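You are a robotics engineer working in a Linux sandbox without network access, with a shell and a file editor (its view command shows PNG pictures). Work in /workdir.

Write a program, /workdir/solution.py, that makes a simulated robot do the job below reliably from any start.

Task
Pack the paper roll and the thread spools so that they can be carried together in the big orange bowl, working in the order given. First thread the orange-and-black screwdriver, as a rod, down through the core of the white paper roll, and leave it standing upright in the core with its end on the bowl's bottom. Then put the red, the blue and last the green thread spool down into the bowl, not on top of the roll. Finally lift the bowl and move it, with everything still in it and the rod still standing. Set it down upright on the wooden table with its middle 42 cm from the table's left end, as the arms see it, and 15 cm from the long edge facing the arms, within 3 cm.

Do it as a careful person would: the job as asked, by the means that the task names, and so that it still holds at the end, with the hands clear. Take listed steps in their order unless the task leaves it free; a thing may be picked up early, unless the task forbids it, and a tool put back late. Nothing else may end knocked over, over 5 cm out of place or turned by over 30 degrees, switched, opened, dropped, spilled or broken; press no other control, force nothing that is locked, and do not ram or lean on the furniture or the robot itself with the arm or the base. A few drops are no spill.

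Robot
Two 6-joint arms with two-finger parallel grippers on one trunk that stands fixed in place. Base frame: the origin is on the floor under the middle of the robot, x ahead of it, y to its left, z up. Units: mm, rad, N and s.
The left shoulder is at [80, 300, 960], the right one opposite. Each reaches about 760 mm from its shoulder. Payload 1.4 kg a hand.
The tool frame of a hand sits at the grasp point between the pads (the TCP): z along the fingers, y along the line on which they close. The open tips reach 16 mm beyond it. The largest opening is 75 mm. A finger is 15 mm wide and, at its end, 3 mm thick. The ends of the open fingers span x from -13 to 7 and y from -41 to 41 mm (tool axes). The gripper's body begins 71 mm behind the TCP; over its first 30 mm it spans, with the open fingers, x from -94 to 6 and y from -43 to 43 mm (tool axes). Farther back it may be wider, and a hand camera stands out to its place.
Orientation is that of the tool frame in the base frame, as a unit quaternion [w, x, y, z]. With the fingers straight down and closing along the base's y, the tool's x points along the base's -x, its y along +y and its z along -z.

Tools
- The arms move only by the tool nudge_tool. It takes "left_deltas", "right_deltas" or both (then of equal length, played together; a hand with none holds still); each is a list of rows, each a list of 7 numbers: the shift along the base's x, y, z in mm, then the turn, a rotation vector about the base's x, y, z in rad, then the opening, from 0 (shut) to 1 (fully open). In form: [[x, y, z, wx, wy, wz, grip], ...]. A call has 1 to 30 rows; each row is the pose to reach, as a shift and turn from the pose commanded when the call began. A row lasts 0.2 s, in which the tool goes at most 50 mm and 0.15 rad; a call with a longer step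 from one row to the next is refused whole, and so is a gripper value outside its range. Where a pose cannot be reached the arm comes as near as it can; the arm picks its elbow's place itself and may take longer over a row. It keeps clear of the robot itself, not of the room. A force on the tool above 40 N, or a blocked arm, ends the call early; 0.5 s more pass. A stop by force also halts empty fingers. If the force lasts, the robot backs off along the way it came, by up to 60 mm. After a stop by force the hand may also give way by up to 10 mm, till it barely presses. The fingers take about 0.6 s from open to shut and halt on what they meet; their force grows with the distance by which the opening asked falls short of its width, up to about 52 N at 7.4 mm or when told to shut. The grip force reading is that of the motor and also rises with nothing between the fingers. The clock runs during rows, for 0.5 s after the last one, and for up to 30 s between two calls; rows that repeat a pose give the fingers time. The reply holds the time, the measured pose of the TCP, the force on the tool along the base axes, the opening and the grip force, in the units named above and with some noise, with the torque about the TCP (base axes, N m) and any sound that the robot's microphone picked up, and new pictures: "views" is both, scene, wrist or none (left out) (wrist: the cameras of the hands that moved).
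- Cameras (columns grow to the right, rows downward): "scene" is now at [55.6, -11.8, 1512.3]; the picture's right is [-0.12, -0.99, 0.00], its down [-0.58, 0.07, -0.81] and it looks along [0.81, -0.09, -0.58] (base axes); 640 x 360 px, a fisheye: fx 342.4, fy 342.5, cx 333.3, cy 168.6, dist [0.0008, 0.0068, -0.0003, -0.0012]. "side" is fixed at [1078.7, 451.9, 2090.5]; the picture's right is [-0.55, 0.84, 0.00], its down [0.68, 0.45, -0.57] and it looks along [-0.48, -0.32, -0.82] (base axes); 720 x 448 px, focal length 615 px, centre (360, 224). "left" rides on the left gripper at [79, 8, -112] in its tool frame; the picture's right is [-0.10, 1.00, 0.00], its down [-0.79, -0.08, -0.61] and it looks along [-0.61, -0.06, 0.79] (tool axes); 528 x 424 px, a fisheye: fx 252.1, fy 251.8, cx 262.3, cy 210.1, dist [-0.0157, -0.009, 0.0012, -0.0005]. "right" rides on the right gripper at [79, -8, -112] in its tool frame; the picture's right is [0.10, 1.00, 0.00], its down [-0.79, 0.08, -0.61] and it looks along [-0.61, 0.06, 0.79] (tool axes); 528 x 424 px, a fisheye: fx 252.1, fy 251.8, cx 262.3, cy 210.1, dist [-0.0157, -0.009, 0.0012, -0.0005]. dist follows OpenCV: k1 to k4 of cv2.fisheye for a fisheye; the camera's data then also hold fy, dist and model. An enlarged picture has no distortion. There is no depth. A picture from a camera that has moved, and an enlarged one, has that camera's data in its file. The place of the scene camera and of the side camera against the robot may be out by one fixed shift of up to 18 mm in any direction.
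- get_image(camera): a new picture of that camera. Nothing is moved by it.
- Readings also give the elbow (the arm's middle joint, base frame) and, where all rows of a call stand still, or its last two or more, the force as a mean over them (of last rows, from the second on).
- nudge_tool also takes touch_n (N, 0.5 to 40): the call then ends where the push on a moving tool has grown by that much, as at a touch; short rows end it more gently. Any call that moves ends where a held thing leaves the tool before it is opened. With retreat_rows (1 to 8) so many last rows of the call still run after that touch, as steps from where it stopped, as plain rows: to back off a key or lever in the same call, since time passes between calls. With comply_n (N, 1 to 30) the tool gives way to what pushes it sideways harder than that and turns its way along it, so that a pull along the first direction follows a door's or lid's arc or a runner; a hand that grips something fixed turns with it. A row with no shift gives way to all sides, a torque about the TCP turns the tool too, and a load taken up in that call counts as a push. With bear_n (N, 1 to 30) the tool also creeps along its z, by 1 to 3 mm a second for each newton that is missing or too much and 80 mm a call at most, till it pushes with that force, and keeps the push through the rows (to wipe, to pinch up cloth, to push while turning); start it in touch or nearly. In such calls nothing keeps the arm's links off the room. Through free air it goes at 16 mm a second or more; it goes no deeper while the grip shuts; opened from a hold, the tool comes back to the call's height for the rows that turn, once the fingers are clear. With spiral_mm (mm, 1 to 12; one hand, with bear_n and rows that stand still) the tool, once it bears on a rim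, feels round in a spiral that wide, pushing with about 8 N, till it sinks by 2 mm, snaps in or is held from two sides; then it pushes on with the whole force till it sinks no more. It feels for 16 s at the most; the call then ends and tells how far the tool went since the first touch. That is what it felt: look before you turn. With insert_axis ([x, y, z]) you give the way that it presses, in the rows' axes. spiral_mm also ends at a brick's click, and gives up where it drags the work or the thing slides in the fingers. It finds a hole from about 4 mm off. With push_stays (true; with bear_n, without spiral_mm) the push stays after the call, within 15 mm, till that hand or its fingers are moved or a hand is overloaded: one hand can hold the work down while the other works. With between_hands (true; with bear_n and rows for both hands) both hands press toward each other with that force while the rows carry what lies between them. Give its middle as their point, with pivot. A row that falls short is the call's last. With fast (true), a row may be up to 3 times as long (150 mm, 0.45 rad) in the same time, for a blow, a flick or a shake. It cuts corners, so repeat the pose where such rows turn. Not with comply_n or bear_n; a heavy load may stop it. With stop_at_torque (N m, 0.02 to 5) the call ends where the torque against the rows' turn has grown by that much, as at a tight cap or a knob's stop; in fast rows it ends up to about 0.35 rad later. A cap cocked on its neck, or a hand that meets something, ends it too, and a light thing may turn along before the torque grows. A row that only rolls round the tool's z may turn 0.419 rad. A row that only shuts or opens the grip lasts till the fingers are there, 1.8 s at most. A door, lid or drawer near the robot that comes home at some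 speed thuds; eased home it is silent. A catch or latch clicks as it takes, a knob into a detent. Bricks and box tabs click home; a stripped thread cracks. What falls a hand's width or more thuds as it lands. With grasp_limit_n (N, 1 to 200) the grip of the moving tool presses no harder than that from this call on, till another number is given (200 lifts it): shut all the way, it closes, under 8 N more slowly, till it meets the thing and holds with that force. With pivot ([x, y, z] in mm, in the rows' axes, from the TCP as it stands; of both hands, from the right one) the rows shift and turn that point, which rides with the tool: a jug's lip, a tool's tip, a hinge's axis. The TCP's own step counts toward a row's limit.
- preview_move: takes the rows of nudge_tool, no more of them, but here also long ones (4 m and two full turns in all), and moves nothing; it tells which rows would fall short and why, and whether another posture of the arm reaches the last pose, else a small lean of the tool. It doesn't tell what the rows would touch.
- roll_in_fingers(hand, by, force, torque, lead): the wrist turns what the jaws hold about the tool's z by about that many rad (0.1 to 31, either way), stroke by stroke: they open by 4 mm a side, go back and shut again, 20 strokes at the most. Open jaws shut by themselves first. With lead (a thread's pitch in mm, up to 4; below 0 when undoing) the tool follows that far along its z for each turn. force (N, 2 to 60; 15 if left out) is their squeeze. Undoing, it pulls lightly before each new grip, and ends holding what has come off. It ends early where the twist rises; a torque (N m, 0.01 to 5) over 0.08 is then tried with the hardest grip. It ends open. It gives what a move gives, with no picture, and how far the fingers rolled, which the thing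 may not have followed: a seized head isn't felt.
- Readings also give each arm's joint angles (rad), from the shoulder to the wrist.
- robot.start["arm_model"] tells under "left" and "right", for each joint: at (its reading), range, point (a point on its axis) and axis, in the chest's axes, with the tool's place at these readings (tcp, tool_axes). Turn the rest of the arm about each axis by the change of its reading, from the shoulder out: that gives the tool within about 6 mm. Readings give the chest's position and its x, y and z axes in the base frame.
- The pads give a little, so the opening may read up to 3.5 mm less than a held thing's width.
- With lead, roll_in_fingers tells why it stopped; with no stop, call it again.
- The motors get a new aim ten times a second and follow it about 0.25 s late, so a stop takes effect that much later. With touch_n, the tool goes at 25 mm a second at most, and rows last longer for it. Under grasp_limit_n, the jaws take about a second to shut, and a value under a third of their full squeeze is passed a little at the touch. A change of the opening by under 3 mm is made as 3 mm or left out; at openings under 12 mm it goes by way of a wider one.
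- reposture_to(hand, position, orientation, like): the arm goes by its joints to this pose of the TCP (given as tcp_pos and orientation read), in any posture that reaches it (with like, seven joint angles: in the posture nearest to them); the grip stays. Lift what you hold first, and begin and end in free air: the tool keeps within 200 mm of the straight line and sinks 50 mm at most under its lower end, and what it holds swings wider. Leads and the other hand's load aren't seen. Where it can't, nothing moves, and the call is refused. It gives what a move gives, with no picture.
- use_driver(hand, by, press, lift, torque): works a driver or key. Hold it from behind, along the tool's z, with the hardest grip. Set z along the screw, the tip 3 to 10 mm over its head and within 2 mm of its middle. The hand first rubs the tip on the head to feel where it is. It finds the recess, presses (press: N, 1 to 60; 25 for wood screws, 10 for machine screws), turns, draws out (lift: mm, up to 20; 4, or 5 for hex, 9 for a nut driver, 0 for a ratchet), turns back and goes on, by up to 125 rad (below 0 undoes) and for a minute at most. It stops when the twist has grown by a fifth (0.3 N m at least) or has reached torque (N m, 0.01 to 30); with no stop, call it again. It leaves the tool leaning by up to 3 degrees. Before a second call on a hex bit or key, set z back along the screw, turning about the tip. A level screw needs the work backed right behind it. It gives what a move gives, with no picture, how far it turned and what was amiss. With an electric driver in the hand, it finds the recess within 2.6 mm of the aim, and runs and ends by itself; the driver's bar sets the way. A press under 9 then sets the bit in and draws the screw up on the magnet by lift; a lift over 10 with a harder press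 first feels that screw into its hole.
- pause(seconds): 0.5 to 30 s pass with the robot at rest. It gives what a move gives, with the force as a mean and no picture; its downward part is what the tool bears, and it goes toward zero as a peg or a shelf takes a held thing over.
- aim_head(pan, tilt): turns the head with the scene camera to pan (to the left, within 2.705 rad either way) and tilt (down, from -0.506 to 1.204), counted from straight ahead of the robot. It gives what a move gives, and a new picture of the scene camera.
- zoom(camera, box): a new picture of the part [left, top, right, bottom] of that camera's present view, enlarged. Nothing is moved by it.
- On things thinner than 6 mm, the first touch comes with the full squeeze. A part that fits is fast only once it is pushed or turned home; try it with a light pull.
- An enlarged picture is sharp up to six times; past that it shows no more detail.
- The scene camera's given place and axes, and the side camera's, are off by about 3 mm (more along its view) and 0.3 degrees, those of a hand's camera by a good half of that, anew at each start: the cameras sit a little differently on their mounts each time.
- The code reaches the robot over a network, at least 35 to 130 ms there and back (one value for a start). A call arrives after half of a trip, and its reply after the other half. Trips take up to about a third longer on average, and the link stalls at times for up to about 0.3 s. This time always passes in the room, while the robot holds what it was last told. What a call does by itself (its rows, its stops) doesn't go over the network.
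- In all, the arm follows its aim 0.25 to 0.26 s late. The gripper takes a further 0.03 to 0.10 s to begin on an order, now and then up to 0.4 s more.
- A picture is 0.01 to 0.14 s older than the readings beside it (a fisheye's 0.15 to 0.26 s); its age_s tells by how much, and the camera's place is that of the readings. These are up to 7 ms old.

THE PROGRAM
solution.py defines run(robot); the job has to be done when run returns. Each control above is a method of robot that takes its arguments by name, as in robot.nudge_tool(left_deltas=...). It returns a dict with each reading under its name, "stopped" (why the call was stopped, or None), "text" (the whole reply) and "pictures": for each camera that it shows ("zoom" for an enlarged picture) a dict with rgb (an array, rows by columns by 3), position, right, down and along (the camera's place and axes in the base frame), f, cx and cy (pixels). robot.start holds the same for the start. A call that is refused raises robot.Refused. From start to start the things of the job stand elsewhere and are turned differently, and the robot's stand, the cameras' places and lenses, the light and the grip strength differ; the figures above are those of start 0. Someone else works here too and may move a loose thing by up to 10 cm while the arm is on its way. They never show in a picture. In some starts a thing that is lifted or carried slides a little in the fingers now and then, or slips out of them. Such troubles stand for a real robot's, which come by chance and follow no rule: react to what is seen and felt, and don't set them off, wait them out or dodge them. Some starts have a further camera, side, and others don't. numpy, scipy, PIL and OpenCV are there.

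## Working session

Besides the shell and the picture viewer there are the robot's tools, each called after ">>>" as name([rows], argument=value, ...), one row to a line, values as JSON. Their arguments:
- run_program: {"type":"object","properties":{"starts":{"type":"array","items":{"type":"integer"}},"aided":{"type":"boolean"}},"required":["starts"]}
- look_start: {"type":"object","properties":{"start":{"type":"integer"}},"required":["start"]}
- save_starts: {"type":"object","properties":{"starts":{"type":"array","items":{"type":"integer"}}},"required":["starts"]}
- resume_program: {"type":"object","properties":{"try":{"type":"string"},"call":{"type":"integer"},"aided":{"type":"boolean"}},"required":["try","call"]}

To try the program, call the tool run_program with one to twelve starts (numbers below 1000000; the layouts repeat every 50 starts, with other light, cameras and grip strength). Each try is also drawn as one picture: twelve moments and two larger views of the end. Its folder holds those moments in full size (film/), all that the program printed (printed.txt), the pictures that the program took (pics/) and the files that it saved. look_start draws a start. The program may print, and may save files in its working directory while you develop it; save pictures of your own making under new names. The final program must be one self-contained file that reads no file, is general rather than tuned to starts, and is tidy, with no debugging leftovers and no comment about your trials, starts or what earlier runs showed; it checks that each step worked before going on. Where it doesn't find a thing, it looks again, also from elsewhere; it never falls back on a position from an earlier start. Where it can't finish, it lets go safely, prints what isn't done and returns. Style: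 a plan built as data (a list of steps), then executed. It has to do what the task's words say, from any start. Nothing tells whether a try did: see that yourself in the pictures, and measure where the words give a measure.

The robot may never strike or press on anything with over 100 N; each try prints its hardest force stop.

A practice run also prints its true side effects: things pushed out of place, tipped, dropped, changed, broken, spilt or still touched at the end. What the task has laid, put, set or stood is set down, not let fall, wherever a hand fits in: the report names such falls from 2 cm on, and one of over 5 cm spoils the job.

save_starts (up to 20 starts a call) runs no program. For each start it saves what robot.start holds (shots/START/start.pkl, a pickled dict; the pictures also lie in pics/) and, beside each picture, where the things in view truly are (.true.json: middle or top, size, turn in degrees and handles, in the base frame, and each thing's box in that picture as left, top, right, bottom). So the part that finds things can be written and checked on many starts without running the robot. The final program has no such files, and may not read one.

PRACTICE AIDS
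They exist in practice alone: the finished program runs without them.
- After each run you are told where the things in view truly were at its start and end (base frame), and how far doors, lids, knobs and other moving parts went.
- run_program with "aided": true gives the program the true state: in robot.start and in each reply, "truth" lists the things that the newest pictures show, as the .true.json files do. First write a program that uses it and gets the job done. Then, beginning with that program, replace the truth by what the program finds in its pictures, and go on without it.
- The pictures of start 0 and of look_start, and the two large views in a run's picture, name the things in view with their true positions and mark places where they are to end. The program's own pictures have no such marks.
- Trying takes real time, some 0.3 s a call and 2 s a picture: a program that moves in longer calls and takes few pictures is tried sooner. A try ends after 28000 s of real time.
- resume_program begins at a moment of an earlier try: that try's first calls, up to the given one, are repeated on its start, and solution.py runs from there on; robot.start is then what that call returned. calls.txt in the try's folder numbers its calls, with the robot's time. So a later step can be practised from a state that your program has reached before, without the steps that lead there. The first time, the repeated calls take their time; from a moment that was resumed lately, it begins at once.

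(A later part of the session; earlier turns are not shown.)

View /workdir/dev/m.png

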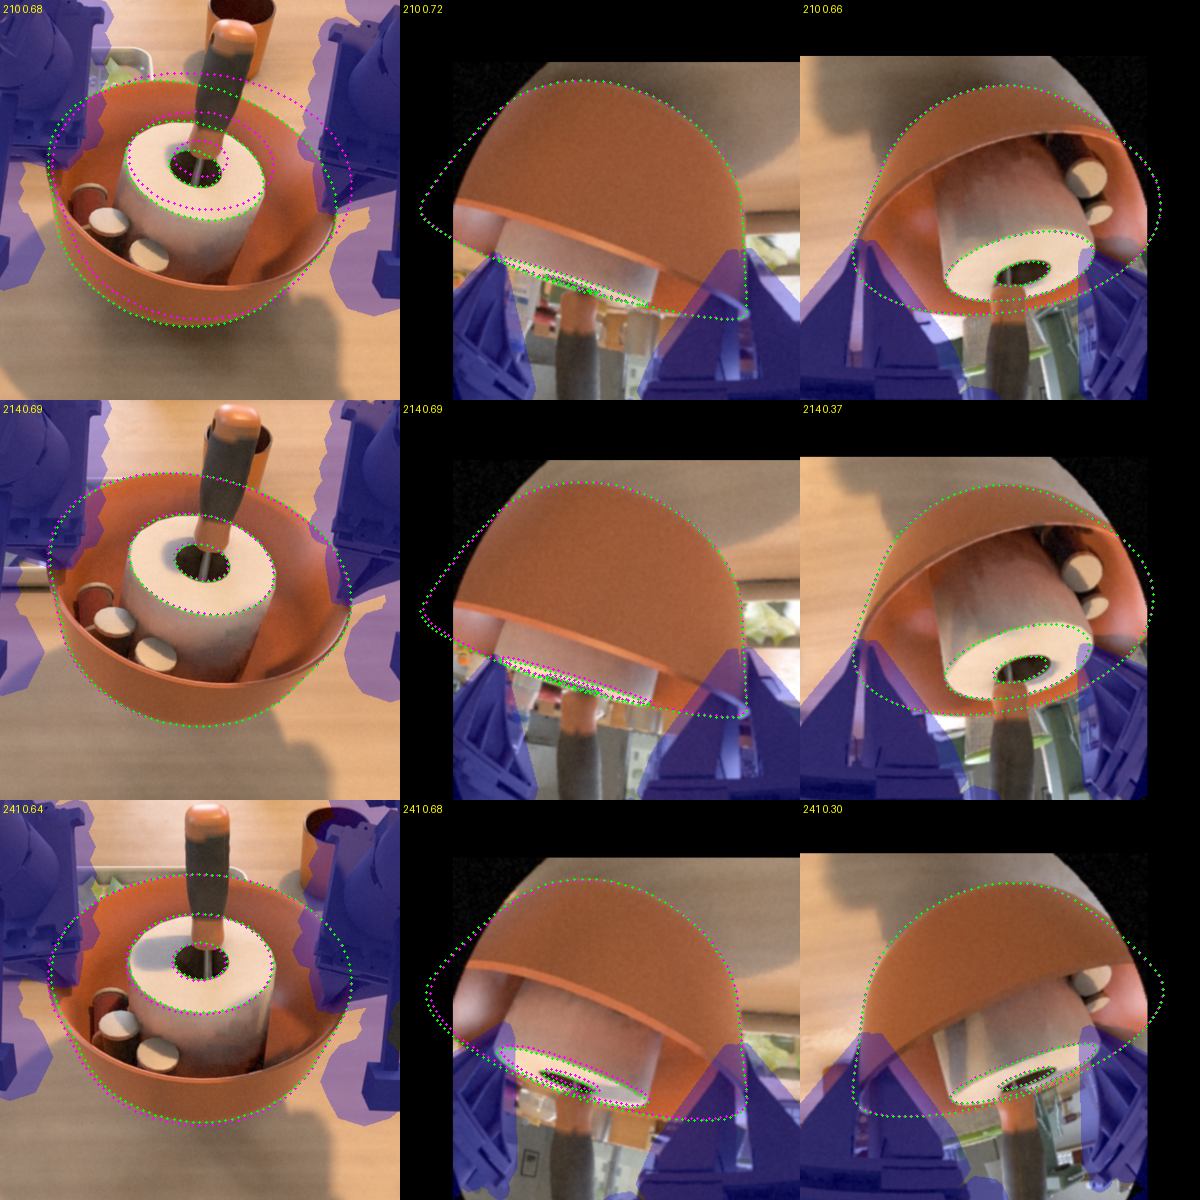

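```bash
cd /workdir; wc -l src/*; cat src/a_base.py src/b_vision.py
```

```text
  220 src/a_base.py
  469 src/b_vision.py
  182 src/c_arm.py
  309 src/d_scene.py
  555 src/e_job.py
 1735 total
"""Pack the roll and the spools in the bowl, then carry the bowl to its place.

Everything is measured in the frame of the scene camera. Each arm is tied to
that frame by pictures from its own camera, since its readings are off by some
degrees. Lengths are in mm, angles in rad, forces in N.
"""
import copy
import itertools
from dataclasses import dataclass

import cv2
import numpy as np
from scipy import linalg, ndimage
from scipy.sparse.csgraph import dijkstra
from scipy.spatial.transform import Rotation

# ---------------------------------------------------------------- the job

PLAN = [
    {"do": "survey", "with": {}, "says": "find the table and the bowl"},
    {"do": "thread_rod", "with": {}, "says": "stand the screwdriver in the roll's core"},
    {"do": "pack_spool", "with": {"colour": "red"}, "says": "put the red spool into the bowl"},
    {"do": "pack_spool", "with": {"colour": "blue"}, "says": "put the blue spool into the bowl"},
    {"do": "pack_spool", "with": {"colour": "green"}, "says": "put the green spool into the bowl"},
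    {"do": "carry_bowl", "with": {"from_left_end": 420.0, "from_front_edge": 150.0},
     "says": "carry the bowl to its place"},
]
ATTEMPTS = 4


class Trouble(Exception):
    """A step did not go as it should."""


# ---------------------------------------------------------------- geometry

X, Y, UP = np.eye(3)


def norm(v):
    return np.linalg.norm(v, axis=-1)


def unit(v):
    v = np.asarray(v, float)
    return v / np.maximum(norm(v), 1e-9)[..., None]


def flat(v):
    return np.asarray(v, float) * (1, 1, 0)


def times(amount, vector):
    return np.asarray(amount, float)[..., None] * vector


def heading(angle):
    return times(np.cos(angle), X) + times(np.sin(angle), Y)


def bearing(v):
    return np.arctan2(v[..., 1], v[..., 0])


def wrap(angle):
    return (angle + np.pi) % (2 * np.pi) - np.pi


def ramp(value, low, high):
    return np.clip((value - low) / (high - low), 0, 1)


def turn(axis, angle=1.0):
    """Rotation matrix (or a stack of them) about an axis, or of a rotation vector."""
    vector = times(angle, axis)
    return Rotation.from_rotvec(vector.reshape(-1, 3)).as_matrix().reshape(vector.shape + (3,))


def transposed(matrix):
    return np.swapaxes(matrix, -1, -2)


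def apply(matrix, v):
    return (matrix @ np.asarray(v, float)[..., None])[..., 0]


def axes_along(z, x=(0.83, 0.47, 0.31)):
    """A frame with its z along z and its x as near to x as that allows."""
    z = unit(z)
    y = unit(np.cross(z, x))
    return np.stack(np.broadcast_arrays(np.cross(y, z), y, z), -1)


def combinations(*ranges):
    """One array for each range, together running through all their combinations."""
    return np.array(list(itertools.product(*ranges)), float).T


def all_round(count):
    return np.arange(count) * 2 * np.pi / count


class Pose:
    """A frame or a stack of frames; a @ b is b, given within a, as seen from outside a."""

    def __init__(self, position, axes=np.eye(3)):
        stack = np.broadcast_shapes(np.shape(position)[:-1], np.shape(axes)[:-2])
        self.position = np.broadcast_to(np.asarray(position, float), stack + (3,))
        self.axes = np.broadcast_to(axes, stack + (3, 3))

    def __matmul__(self, other):
        return Pose(self.position + apply(self.axes, other.position), self.axes @ other.axes)

    def __add__(self, shift):
        return Pose(self.position + shift, self.axes)

    def __getitem__(self, index):
        return Pose(self.position[index], self.axes[index])

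    @property
    def inverse(self):
        return Pose(-apply(transposed(self.axes), self.position), transposed(self.axes))

    @property
    def axis(self):
        return self.axes[..., 2]

    @property
    def lean(self):
        return np.arccos(np.minimum(abs(self.axis[..., 2]), 1))

    def at(self, distance):
        return self.position + times(distance, self.axis)

    def carry(self, points):
        return self.position[..., None, :] + points @ transposed(self.axes)

    def local(self, points):
        return (points - self.position) @ self.axes

    def nudged(self, change):
        """Shifted and turned by six numbers along the outer axes."""
        return Pose(self.position + change[..., :3], turn(change[..., 3:]) @ self.axes)

    def change_to(self, other):
        turned = Rotation.from_matrix(other.axes @ transposed(self.axes)).as_rotvec()
        return np.concatenate([other.position - self.position, turned], -1)


def solid(profile, count=48):
    """Points on a body of revolution about z, given as (height, radius) rows."""
    ring = heading(all_round(count))
    return np.concatenate([radius * ring + height * UP for height, radius in profile])


class Shape:
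    """The room that a body of revolution takes, from the corners of its half section."""
    PIXEL, BORDER = 0.5, 80.0

    def __init__(self, section):
        section = np.asarray(section, float)
        self.origin = np.array([section[:, 0].min() - self.BORDER, 0])
        corners = np.rint((section - self.origin) / self.PIXEL).astype(np.int32)
        mask = np.zeros(corners.max(0) + int(self.BORDER / self.PIXEL), np.uint8)
        inside = cv2.fillPoly(mask, [corners[:, ::-1].copy()], 1) > 0
        self.field = self.PIXEL * (ndimage.distance_transform_edt(~inside)
                                   - ndimage.distance_transform_edt(inside))
        self.skin = solid(section[section[:, 1] > 0], 8)

    def distance(self, points):
        section = np.stack([points[..., 2], norm(points[..., :2])], -1)
        pixels = np.clip((section - self.origin) / self.PIXEL + 0.5, 0,
                         np.array(self.field.shape) - 1).astype(int)
        return self.field[pixels[..., 0], pixels[..., 1]]


# ---------------------------------------------------------------- the things

TABLE_ABOUT = 900.0     # where the search for the table's top begins
TABLE_THICK = 40.0

# The bowl and the roll as (height, radius); heights count from the bowl's foot.
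BOWL_OUTSIDE = np.array([
    (0, 51.5), (5, 64.5), (12, 72), (17, 78), (22, 83.5), (28, 88.7), (35, 93.4), (42, 96.1),
    (50, 98.1), (70, 101.8), (96, 107.2), (98, 110), (100, 110), (101, 109)])
BOWL_INSIDE = np.array([
    (101, 105), (96, 103.2), (70, 97.8), (50, 94), (42, 91.8), (35, 88.5), (28, 83),
    (20, 75), (12, 65), (7, 52)])
BOWL_FLOOR, RIM_HEIGHT, RIM_RADIUS = 7.0, 101.0, 110.0
ROLL_TOP, ROLL_RADIUS, CORE_RADIUS = 105.0, 53.0, 19.5
CORE_DEPTH = ROLL_TOP - BOWL_FLOOR

# The screwdriver as (distance toward its butt, radius), from where the fingers take it.
ROD_TIP, ROD_END = -160.0, 45.0
ROD_SHAFT = np.array([(distance, 3.0) for distance in np.linspace(ROD_TIP, -58, 8)])
ROD_BIT = np.array([(ROD_TIP, 1.5), (-155, 3), (-143, 3)])
ROD_KNOB = np.array([(-58, 7), (-55, 11.5), (-49, 13.5), (-28, 13.3)])
ROD_GRIP = np.array([(-28, 13.3), (-13, 15.4), (5, 16.5), (20, 16.5), (34, 16.3)])
ROD_BUTT = np.array([(40, 14.5), (ROD_END, 9.5)])
ROD_REST = 15.5         # height of the handle's middle when it lies on the table
ROD_DROOP = 0.05        # it then slopes down to its tip

SPOOL_HALF, SPOOL_BODY_HALF = 22.0, 18.0
SPOOL_RADIUS, SPOOL_BODY_RADIUS = 15.0, 12.6
# Where a spool's middle comes to rest between the roll and the bowl's wall.
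GAP_RADIUS, GAP_STANDING, GAP_LYING = 68.0, 52.0, 38.0
# The threads' log(red / green) and log(blue / green), less those of the table.
THREADS = {"red": (0.70, 0.10), "blue": (-0.25, 0.52), "green": (-0.40, -0.02)}

SHAPES = {
    "bowl": Shape([(0, 0), *BOWL_OUTSIDE, *BOWL_INSIDE, (BOWL_FLOOR, 0)]),
    "roll": Shape([(BOWL_FLOOR, CORE_RADIUS), (BOWL_FLOOR, ROLL_RADIUS),
                   (ROLL_TOP, ROLL_RADIUS), (ROLL_TOP, CORE_RADIUS)]),
    "screwdriver": Shape([(ROD_TIP, 0), *ROD_SHAFT, *ROD_KNOB, *ROD_GRIP, *ROD_BUTT, (ROD_END, 0)]),
    **dict.fromkeys(THREADS, Shape([
        (-SPOOL_HALF, 0), (-SPOOL_HALF, SPOOL_RADIUS), (0, SPOOL_RADIUS),
        (SPOOL_HALF, SPOOL_RADIUS), (SPOOL_HALF, 0)])),
}


# ---------------------------------------------------------------- pictures

class View:
    """A picture with its camera."""

    def __init__(self, picture):
        self.camera = Pose(picture["position"],
                           np.array([picture[k] for k in ("right", "down", "along")], float).T)
        self.focal = np.array([picture["f"], picture.get("fy", picture["f"])])
        self.centre = np.array([picture["cx"], picture["cy"]])
        self.fisheye = picture["dist"] if picture.get("model") == "fisheye" else None
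        self.size = np.array(picture["rgb"].shape[1::-1])
        self.hidden = np.zeros(self.size[::-1], np.uint8)
        self.rgb = cv2.GaussianBlur(picture["rgb"].astype(np.float32), (0, 0), 0.7)
        red, green, blue = np.moveaxis(self.rgb, -1, 0)
        white = (green + blue) / max(np.percentile(green + blue, 90), 1)
        self.maps = {
            "orange": np.log((red + 12) / (green + 12)),
            "grey": np.log((blue + 12) / (red + 12)),
            "dark": -np.log(green + 40),
            "pale": np.log(blue + 40),
            "white": white,
            "black": -white,
        }

    def taken_from(self, camera):
        other = copy.copy(self)
        other.camera = camera
        return other

    def hiding(self, clouds):
        """The same picture, less what lies behind these convex clouds of points."""
        other = copy.copy(self)
        other.hidden = self.hidden.copy()
        for cloud in clouds:
            pixels = self.project(cloud[self.camera.local(cloud)[:, 2] > 30])
            if len(pixels) > 2:
                hull = cv2.convexHull(np.clip(pixels, -5000, 5000).astype(np.int32))
                cv2.fillConvexPoly(other.hidden, hull, 1)
        return other

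    @property
    def eye(self):
        return self.camera.position

    def project(self, points):
        local = self.camera.local(points)
        if self.fisheye is None:
            return self.centre + self.focal * local[..., :2] / np.maximum(local[..., 2:], 1e-3)
        angle = np.arctan2(norm(local[..., :2]), local[..., 2])
        bent = angle * np.polyval([*self.fisheye[::-1], 1], np.minimum(angle, 1.6) ** 2)
        return self.centre + self.focal * times(bent, unit(local[..., :2]))

    def shows(self, pixels, border=3):
        inside = ((pixels > border) & (pixels < self.size - border)).all(-1)
        return inside & (self.sample(self.hidden, pixels) == 0)

    def pixels_per_mm(self, point):
        return self.focal[0] / norm(point - self.eye)

    @staticmethod
    def sample(image, pixels):
        rows = (pixels.reshape(-1, pixels.shape[-2], 2) - 0.5).astype(np.float32)
        values = cv2.remap(image, rows, None, cv2.INTER_LINEAR, borderMode=cv2.BORDER_REPLICATE)
        return values.reshape(pixels.shape[:-1] + image.shape[2:])

    def tints(self, points):
        """log(red / green), log(blue / green) and log(green) at points of the room."""
        red, green, blue = np.moveaxis(np.log(self.sample(self.rgb, self.project(points)) + 8), -1, 0)
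        return np.stack([red - green, blue - green, green], -1)


def plane_grid(x_range, y_range, height, step):
    x, y = np.meshgrid(np.arange(*x_range, step), np.arange(*y_range, step), indexing="ij")
    return np.stack([x, y, np.full_like(x, height)], -1)


# An edge is (map, points, outward normals): the map is higher inside it than outside.
# The functions below give them in the thing's own frame, for an eye in that frame.

def outline(profile, eye, count):
    """Evenly spaced points on the silhouette of a convex body of revolution."""
    points = solid(profile)
    local = (points - eye) @ axes_along(points.mean(0) - eye)
    image = local[:, :2] / local[:, 2:]
    hull = cv2.convexHull(image.astype(np.float32), returnPoints=False)[:, 0]
    hull = np.r_[hull, hull[0]]
    run = np.r_[0, np.cumsum(norm(np.diff(image[hull], axis=0)))]
    wanted = (np.arange(count) + 0.5) * run[-1] / count
    side = np.searchsorted(run, wanted) - 1
    start, stop = points[hull[side]], points[hull[side + 1]]
    rim = start + times((wanted - run[side]) / (run[side + 1] - run[side]), stop - start)
    normals = unit(np.cross(stop - start, rim - eye))
    return rim, times(np.sign(((rim - points.mean(0)) * normals).sum(1)), normals)


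def flanks(profile, eye, count):
    """The two long sides of a body of revolution."""
    heights = np.linspace(profile[0][0] + 2, profile[-1][0] - 2, count)
    radii = np.interp(heights, *np.transpose(profile))
    side = unit(np.cross(UP, eye))
    points = np.concatenate([times(heights, UP) + times(sign * radii, side) for sign in (1, -1)])
    return points, np.repeat([side, -side], count, axis=0)


def front_arc(height, radius, outward, eye, count, width=1.0):
    """The part of a ring round the axis that faces the eye."""
    radial = heading(bearing(eye) + np.linspace(-width, width, count))
    points = height * UP + radius * radial
    normals = unit(np.cross(np.cross(UP, radial), points - eye))
    return points, times(np.sign(outward * normals[:, 2]), normals)


def roll_edges(eye):
    return [("white", *outline([(ROLL_TOP, ROLL_RADIUS)], eye, 60)),
            ("black", *outline([(ROLL_TOP, CORE_RADIUS)], eye, 24))]


def bowl_edges(eye):
    return [("orange", *outline(BOWL_OUTSIDE, eye, 130))]


def spool_edges(eye):
    body = [(5 - SPOOL_BODY_HALF, SPOOL_BODY_RADIUS), (SPOOL_BODY_HALF - 5, SPOOL_BODY_RADIUS)]
    edges = [("dark", *flanks(body, eye, 8))]
    for end in (1, -1):
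        radius = SPOOL_RADIUS if end * eye[2] > SPOOL_BODY_HALF else SPOOL_BODY_RADIUS
        edges.append(("dark", *front_arc(end * SPOOL_BODY_HALF, radius, end, eye, 8, 0.8)))
    cap = [(np.copysign(h, eye[2]), SPOOL_RADIUS) for h in (SPOOL_BODY_HALF, SPOOL_HALF)]
    return edges + [("pale", *outline(cap, eye, 16))]


def handle_edges(eye):
    return [("grey", *flanks(ROD_GRIP, eye, 14)),
            ("orange", *flanks(ROD_KNOB[1:], eye, 5)),
            ("grey", *front_arc(*ROD_GRIP[0], -1, eye, 8)),
            ("grey", *front_arc(*ROD_GRIP[-1], 1, eye, 8))]


def rod_edges(eye):
    return handle_edges(eye) + [("dark", *outline(ROD_BIT, eye, 12))]


def caps_edges(eye):
    """A spool's flanges, of which only the nearer shows from along its axis."""
    ends = (1, -1) if abs(unit(eye)[2]) < 0.6 else (np.sign(eye[2]),)
    return [("pale", *outline([(end * h, SPOOL_RADIUS) for h in (SPOOL_BODY_HALF, SPOOL_HALF)], eye, 24))
            for end in ends]


def placed_edges(edges, pose, view):
    return [(name, pose.carry(points), normals @ pose.axes.T)
            for name, points, normals in edges(pose.local(view.eye))]


def edge_pixels(view, points, normals):
    pixels = view.project(points)
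    return pixels, unit(view.project(points + 0.3 * normals) - pixels)


def best_shift(view, edges, reach, steps=14, cap=0.3):
    """The shift of the edges in the picture (pixels) that suits it best, and its score."""
< truncated lines 390-397 >
...         for side in (-1, 1))
        contrasts.append(np.clip(inside - outside, -cap, cap) * view.shows(pixels + shifts))
    scores = np.concatenate(contrasts, 1).mean(1) / cap
    return shifts[scores.argmax(), 0], scores.max()


def snap(view, edges, reach):
    """For each edge point the picture's own edge near it, as (point, pixel, normal, found)."""
    blur = max(1.0, reach / 8)
    offsets = np.arange(-reach - 3 * blur, reach + 3 * blur, 0.5)
    weights = np.exp(-0.5 * (offsets / reach) ** 2) * (abs(offsets) <= reach)
    matches = []
    for name, points, normals in edges:
        pixels, outward = edge_pixels(view, points, normals)
        across = view.sample(view.maps[name], pixels[:, None] + times(offsets, outward[:, None]))
        drop = -2 * blur * ndimage.gaussian_filter1d(across, 2 * blur, axis=1, order=1)
        peak = np.clip((drop * weights).argmax(1), 1, len(offsets) - 2)
        before, top, after = (drop[np.arange(len(peak)), peak + k] for k in (-1, 0, 1))
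        fine = np.clip(0.5 * (before - after) / np.minimum(before - 2 * top + after, -1e-9), -1, 1)
        found = pixels + times(offsets[peak] + 0.5 * fine, outward)
        matches.append((points, found, outward, (top > 0.02) & view.shows(found)))
    return [np.concatenate(column) for column in zip(*matches)]


def solve(residual, x, mean, information, scale, noise):
    """Robust least squares with a Gaussian prior; gives the estimate and its information."""
    for _ in range(3):
        r = residual(x)
        jacobian = np.stack([residual(x + step) - r for step in 1e-4 * np.eye(len(x))], 1) / 1e-4
        weighted = jacobian.T / (1 + (r / scale) ** 2) / noise ** 2
        total = weighted @ jacobian + information
        x = x - np.linalg.solve(total, weighted @ r + information @ (x - mean))
    return x, total


def fit_edges(model, edges, mean, covariance, reach, noise=1.5):
    """Fit a model, which turns numbers into a view and a thing's pose, to the picture's edges.

    reach (mm) is how far off the edges may be at first. Gives the numbers, their covariance
    and the share of the edge points in sight that the picture bears out.
    """
    information = np.linalg.inv(covariance)

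    def pixels(x, points):
        view, pose = model(x)
        return view.project(pose.carry(points))

    view, pose = model(mean)
    placed = placed_edges(edges, pose, view)
    points = np.concatenate([edge[1] for edge in placed])
    scale = view.pixels_per_mm(points.mean(0))
    own, wanted = pose.local(points), view.project(points) + best_shift(view, placed, reach * scale)[0]
    x, total = solve(lambda x: (pixels(x, own) - wanted).ravel(),
                     mean, mean, information, 1e3, 4 * scale)

    def residual(x):
        return ((pixels(x, own) - found) * outward).sum(1)

    fine = max(2.5, 1.2 * scale)
    for band in (max(reach * scale / 3, 2 * fine), max(reach * scale / 6, 1.5 * fine), fine, fine):
        view, pose = model(x)
        points, found, outward, good = snap(view, placed_edges(edges, pose, view), band)
        own, found, outward = pose.local(points[good]), found[good], outward[good]
        x, total = solve(residual, x, mean, information, band / 4, noise * max(scale, 1))
    shown = max(view.shows(view.project(points)).sum(), 0.35 * len(points))
    return x, np.linalg.inv(total), (abs(residual(x)) < 0.55 * fine).sum() / shown


def spread(shift, turned=0.0):
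    """The covariance of a pose that may be off by so much along and about the axes."""
    return np.diag((np.r_[np.broadcast_to(shift, 3), np.broadcast_to(turned, 3)] + 1e-4) ** 2)


def fit_thing(view, pose, edges, covariance, reach):
    """The thing's pose as the picture shows it, and how well the picture bears it out."""
    x, _, support = fit_edges(lambda x: (view, pose.nudged(x)), edges, np.zeros(6), covariance, reach)
    return pose.nudged(x), support


def likeness(view, pose, edges, reach):
    """A quick score for the thing being within reach (mm) of this pose."""
    return best_shift(view, placed_edges(edges, pose, view), reach * view.pixels_per_mm(pose.position),
                      steps=int(np.clip(reach, 5, 10)), cap=0.4)[1]


# ---------------------------------------------------------------- finding things

@dataclass
class Table:
    corner: np.ndarray      # of the top, where the front edge meets the left end
    inward: np.ndarray      # from the front edge
    rightward: np.ndarray   # from the left end

    @property
    def height(self):
        return self.corner[2]

    def inset(self, points):
        """How far points lie inside the front edge and the left end."""
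        return np.minimum((points - self.corner) @ self.inward,
                          (points - self.corner) @ self.rightward)

    def grid(self, above, step, depth=430):
        return plane_grid((self.corner[0] - 10, self.corner[0] + depth),
                          (-800.0, self.corner[1]), self.height + above, step)

    def tint(self, view):
        points = self.grid(0, 12, 280)
        tints = view.tints(points)[view.shows(view.project(points))]
        return np.median(tints, 0) if len(tints) else np.zeros(3)


def peaks(score, count, apart):
    """Indices of the highest local maxima."""
    where = np.argwhere(score == ndimage.maximum_filter(score, apart))
    return [tuple(i) for i in where[np.argsort(-score[tuple(where.T)])[:count]]]


def bowl_candidates(view, height):
    """Where a big orange patch suggests the bowl's foot."""
    grid = plane_grid((250.0, 900.0), (-600.0, 600.0), height + 65, 5)
    orange = view.tints(grid)[..., 0]
    orange = ramp(orange - np.median(orange), 0.15, 0.35) * view.shows(view.project(grid))
    return [Pose(grid[i] - 65 * UP) for i in peaks(ndimage.gaussian_filter(orange, 14), 2, 21)]


def filled_bowl_edges(roll_offset=np.zeros(3)):
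    def edges(eye):
        return bowl_edges(eye) + [(name, points + roll_offset, normals)
                                  for name, points, normals in roll_edges(eye - roll_offset)]
    return edges


def strongest_border(view, starts, along, outward, depths):
    """The straight edge of the wood beyond starts: a point on it, its normal and its strength.

    depths are how far below the top the borders lie that show at this edge.
    """
    distances = np.arange(0.0, 900.0, 2.0)
    slopes = np.linspace(-0.1, 0.1, 41)
    shifts = np.rint(np.multiply.outer(slopes, (starts - starts.mean(0)) @ along) / 2).astype(int)
    columns = np.clip(shifts[..., None] + np.arange(len(distances)), 0, len(distances) - 1)
    scores = 1.0
    for depth in depths:
        points = starts[:, None] + times(distances, outward) - depth * UP
        change = ndimage.gaussian_filter1d(view.tints(points), 1.2, axis=1, order=1)
        drop = np.clip(-change[..., 0], 0, None) + 0.3 * abs(change[..., 2])
        drop = np.minimum(drop, 0.05) * view.shows(view.project(points))
        scores = scores * drop[np.arange(len(starts))[:, None], columns].mean(1) ** (1 / len(depths))
    best = scores.max(0)
    first = np.argmax(best > 0.75 * best.max())
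    nearest = first + best[first:first + 8].argmax()
    slope = slopes[scores[:, nearest].argmax()]
    return starts.mean(0) + distances[nearest] * outward, unit(outward - slope * along), best[nearest]


def find_table(view, foot):
    """The table's corner, from its front edge before the bowl and its left end beside it."""
    starts = foot + times(np.arange(-400.0, 300.0, 10.0), Y) - 60 * X
    front, forward, front_score = strongest_border(view, starts, Y, -X, (0, TABLE_THICK))
    starts = front + times(np.arange(15.0, 260.0, 5.0), X) + (foot[1] + 200 - front[1]) * Y
    left, _, left_score = strongest_border(view, starts, X, Y, (0,))
    leftward = np.cross(forward, UP)
    corner = front + ((left - front) @ leftward) * leftward
    return Table(corner, -forward, -leftward), min(front_score, left_score)


def in_sight(view, bowl, points):
    """Which points are in the picture and not hidden by the bowl."""
    return view.hiding([bowl.carry(solid(BOWL_OUTSIDE + (0, 3)))]).shows(view.project(points))


def lying_rod(place, direction, height):
    """The screwdriver on the table, with its handle at place and its butt toward direction."""
    return Pose(flat(place) + (height + ROD_REST) * UP,
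                axes_along(heading(direction) + ROD_DROOP * UP, UP))


def rod_candidates(view, table, bowl):
    """Where a dark grip, an orange knob and a thin shaft line up."""
    step = 3.0
    grid = table.grid(ROD_REST, step)
    tint = view.tints(grid) - table.tint(view)
    light = tint[..., 2] - ndimage.median_filter(tint[..., 2], 9)
    maps = {
        "grip": ramp(-tint[..., 2], 0.2, 0.6) * ramp(tint[..., 1] - tint[..., 0], 0.05, 0.25),
        "knob": ramp(tint[..., 0], 0.04, 0.2),
        "thin": ramp(abs(light), 0.03, 0.25),
    }
    # Stripes along the screwdriver: map, from, to, nearest to and farthest from its axis, weight.
    stripes = [("grip", -25, 30, 0, 9, 1.0), ("grip", -30, 35, 27, 33, -0.7),
               ("knob", -52, -33, 0, 8, 0.7), ("knob", -55, -30, 24, 30, -0.7),
               ("knob", 37, 45, 0, 8, 0.2),
               ("thin", -160, -70, 0, 4, 0.8), ("thin", -160, -70, 14, 20, -0.8)]
    seen = in_sight(view, bowl, grid)
    offsets = plane_grid((-165.0, 166.0), (-165.0, 166.0), 0.0, step)
    directions = all_round(72)
    scores = np.zeros((len(directions), *grid.shape[:2]), np.float32)
    for score, direction in zip(scores, directions):
        along, across = offsets @ heading(direction), abs(offsets @ heading(direction + np.pi / 2))
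        for name, image in maps.items():
            masks = [(weight, (along >= a) & (along <= b) & (across >= c) & (across <= d))
                     for part, a, b, c, d, weight in stripes if part == name]
            kernel = sum(weight * mask / mask.sum() for weight, mask in masks)
            score += cv2.filter2D(image * seen, -1, kernel, borderType=cv2.BORDER_CONSTANT)
    best = scores.max(0)
    return [lying_rod(grid[i], directions[scores[:, i[0], i[1]].argmax()], table.height)
            for i in peaks(best, 3, 15) if best[i] > 1.4]


def tint_along(view, thing, heights, radius):
    """The tint of the side that a body of revolution turns to the camera."""
    eye = thing.local(view.eye)
    points = np.concatenate([front_arc(h, radius, 1, eye, 5, 0.6)[0] for h in heights])
    return np.median(view.tints(thing.carry(points)), 0)


def find_rod(view, table, bowl):
    """The screwdriver lying on the table, or None."""
    for guess in rod_candidates(view, table, bowl):
        rod, support = fit_thing(view, guess, rod_edges, spread((20, 20, 1), (0, 0, 0.15)), 12)
        grip, knob = (tint_along(view, rod, heights, 13) - table.tint(view)
                      for heights in ((-15, 0, 15), (-46, -40, -34)))
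        if support > 0.3 and grip[2] < -0.4 and knob[0] > 0.1 and table.inset(rod.position) > 0:
            return rod
    return None


def thread_colour(view, spool, table):
    """The name of the thread's colour, or None where it is no thread."""
    tint = tint_along(view, spool, (-6, 0, 4), SPOOL_BODY_RADIUS) - table.tint(view)
    name = min(THREADS, key=lambda colour: norm(tint[:2] - THREADS[colour]))
    return name if norm(tint[:2] - THREADS[name]) < 0.5 and tint[2] < -0.25 else None


def spool_candidates(view, table, bowl, colour):
    """Small dark patches of about that colour."""
    grid = table.grid(SPOOL_RADIUS + 3, 3.0)
    tint = view.tints(grid) - table.tint(view)
    distances = {name: norm(tint[..., :2] - mean) for name, mean in THREADS.items()}
    like = ramp(-tint[..., 2], 0.2, 0.7) * ramp(-distances[colour], -0.55, -0.25)
    like *= distances[colour] <= np.min(list(distances.values()), 0)
    score = ndimage.gaussian_filter(like, 2) - 1.5 * ndimage.gaussian_filter(like, 8)
    score[~in_sight(view, bowl, grid)] = 0
    return [grid[i] for i in peaks(score, 5, 11) if score[i] > 0.1]


def fit_spool(view, near, height):
    """The spool near a point, standing or lying, and how well the picture bears it out."""
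    ray = unit(near - view.eye)

    def guess(above, axis):
        return Pose(near + ray * (height + above - near[2]) / ray[2], axes_along(axis))

    lying = max((guess(SPOOL_RADIUS, heading(a)) for a in all_round(24)[:12]),
                key=lambda spool: likeness(view, spool, spool_edges, 14))
    fits = [fit_thing(view, guess(SPOOL_HALF, UP), spool_edges, spread((20, 20, 1)), 14),
            fit_thing(view, lying, spool_edges, spread((20, 20, 1), (0, 0, 0.3)), 14)]
    return max(fits, key=lambda fit: fit[1])


def find_spool(view, table, bowl, colour):
    """The spool of that colour on the table, or None."""
    fits = [fit_spool(view, near, table.height) for near in spool_candidates(view, table, bowl, colour)]
    fits = [(spool, support) for spool, support in fits
            if support > 0.6 and thread_colour(view, spool, table) == colour]
    return max(fits, key=lambda fit: fit[1])[0] if fits else None


def find_standing_rod(view, roll):
    """The screwdriver as it leans in the roll's core with its tip on the bowl's bottom, or None."""
    def standing(direction, lean):
        axis = unit(UP + lean * heading(direction))
        at_mouth = roll.at(ROLL_TOP) + min(90 * lean, CORE_RADIUS - 3) * heading(direction)
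        return Pose(at_mouth + (-ROD_TIP - CORE_DEPTH / axis[2]) * axis, axes_along(axis))

    guesses = [standing(0, 0)] + [standing(*how) for how in itertools.product(all_round(10), (0.14, 0.27))]
    guesses.sort(key=lambda rod: -likeness(view, rod, handle_edges, 6))
    rod, support = max((fit_thing(view, guess, handle_edges, spread((6, 6, 1.5), (0.08, 0.08, 0)), 6)
                        for guess in guesses[:3]), key=lambda fit: fit[1])
    at_mouth = roll.local(rod.at(ROD_TIP + CORE_DEPTH))
    return rod if support > 0.35 and norm(at_mouth[:2]) < CORE_RADIUS + 6 else None


def spools_in_gap(view, bowl):
    """The spools that show between the roll and the bowl's wall, standing or lying."""
    view = view.hiding([bowl.carry(solid([(ROLL_TOP, ROLL_RADIUS + 2)]))])
    around = all_round(36)
    spools = []
    for height, axes in ((GAP_STANDING, np.eye(3)), (GAP_LYING, axes_along(heading(around + np.pi / 2)))):
        guesses = bowl @ Pose(GAP_RADIUS * heading(around) + height * UP, axes)
        scores = np.array([likeness(view, guesses[i], caps_edges, 7) for i in range(len(around))])
        for index in np.argsort(-scores)[:np.sum(scores > 0.4)]:
            if likeness(view, guesses[index], caps_edges, 7) > 0.35:
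                spool, support = fit_thing(view, guesses[index], caps_edges, spread(5, 0.15), 7)
                if support > 0.6 and all(norm(spool.position - s.position) > 22 for s in spools):
                    spools.append(spool)
                    view = view.hiding([spool.carry(SHAPES["red"].skin)])
    return spools
```

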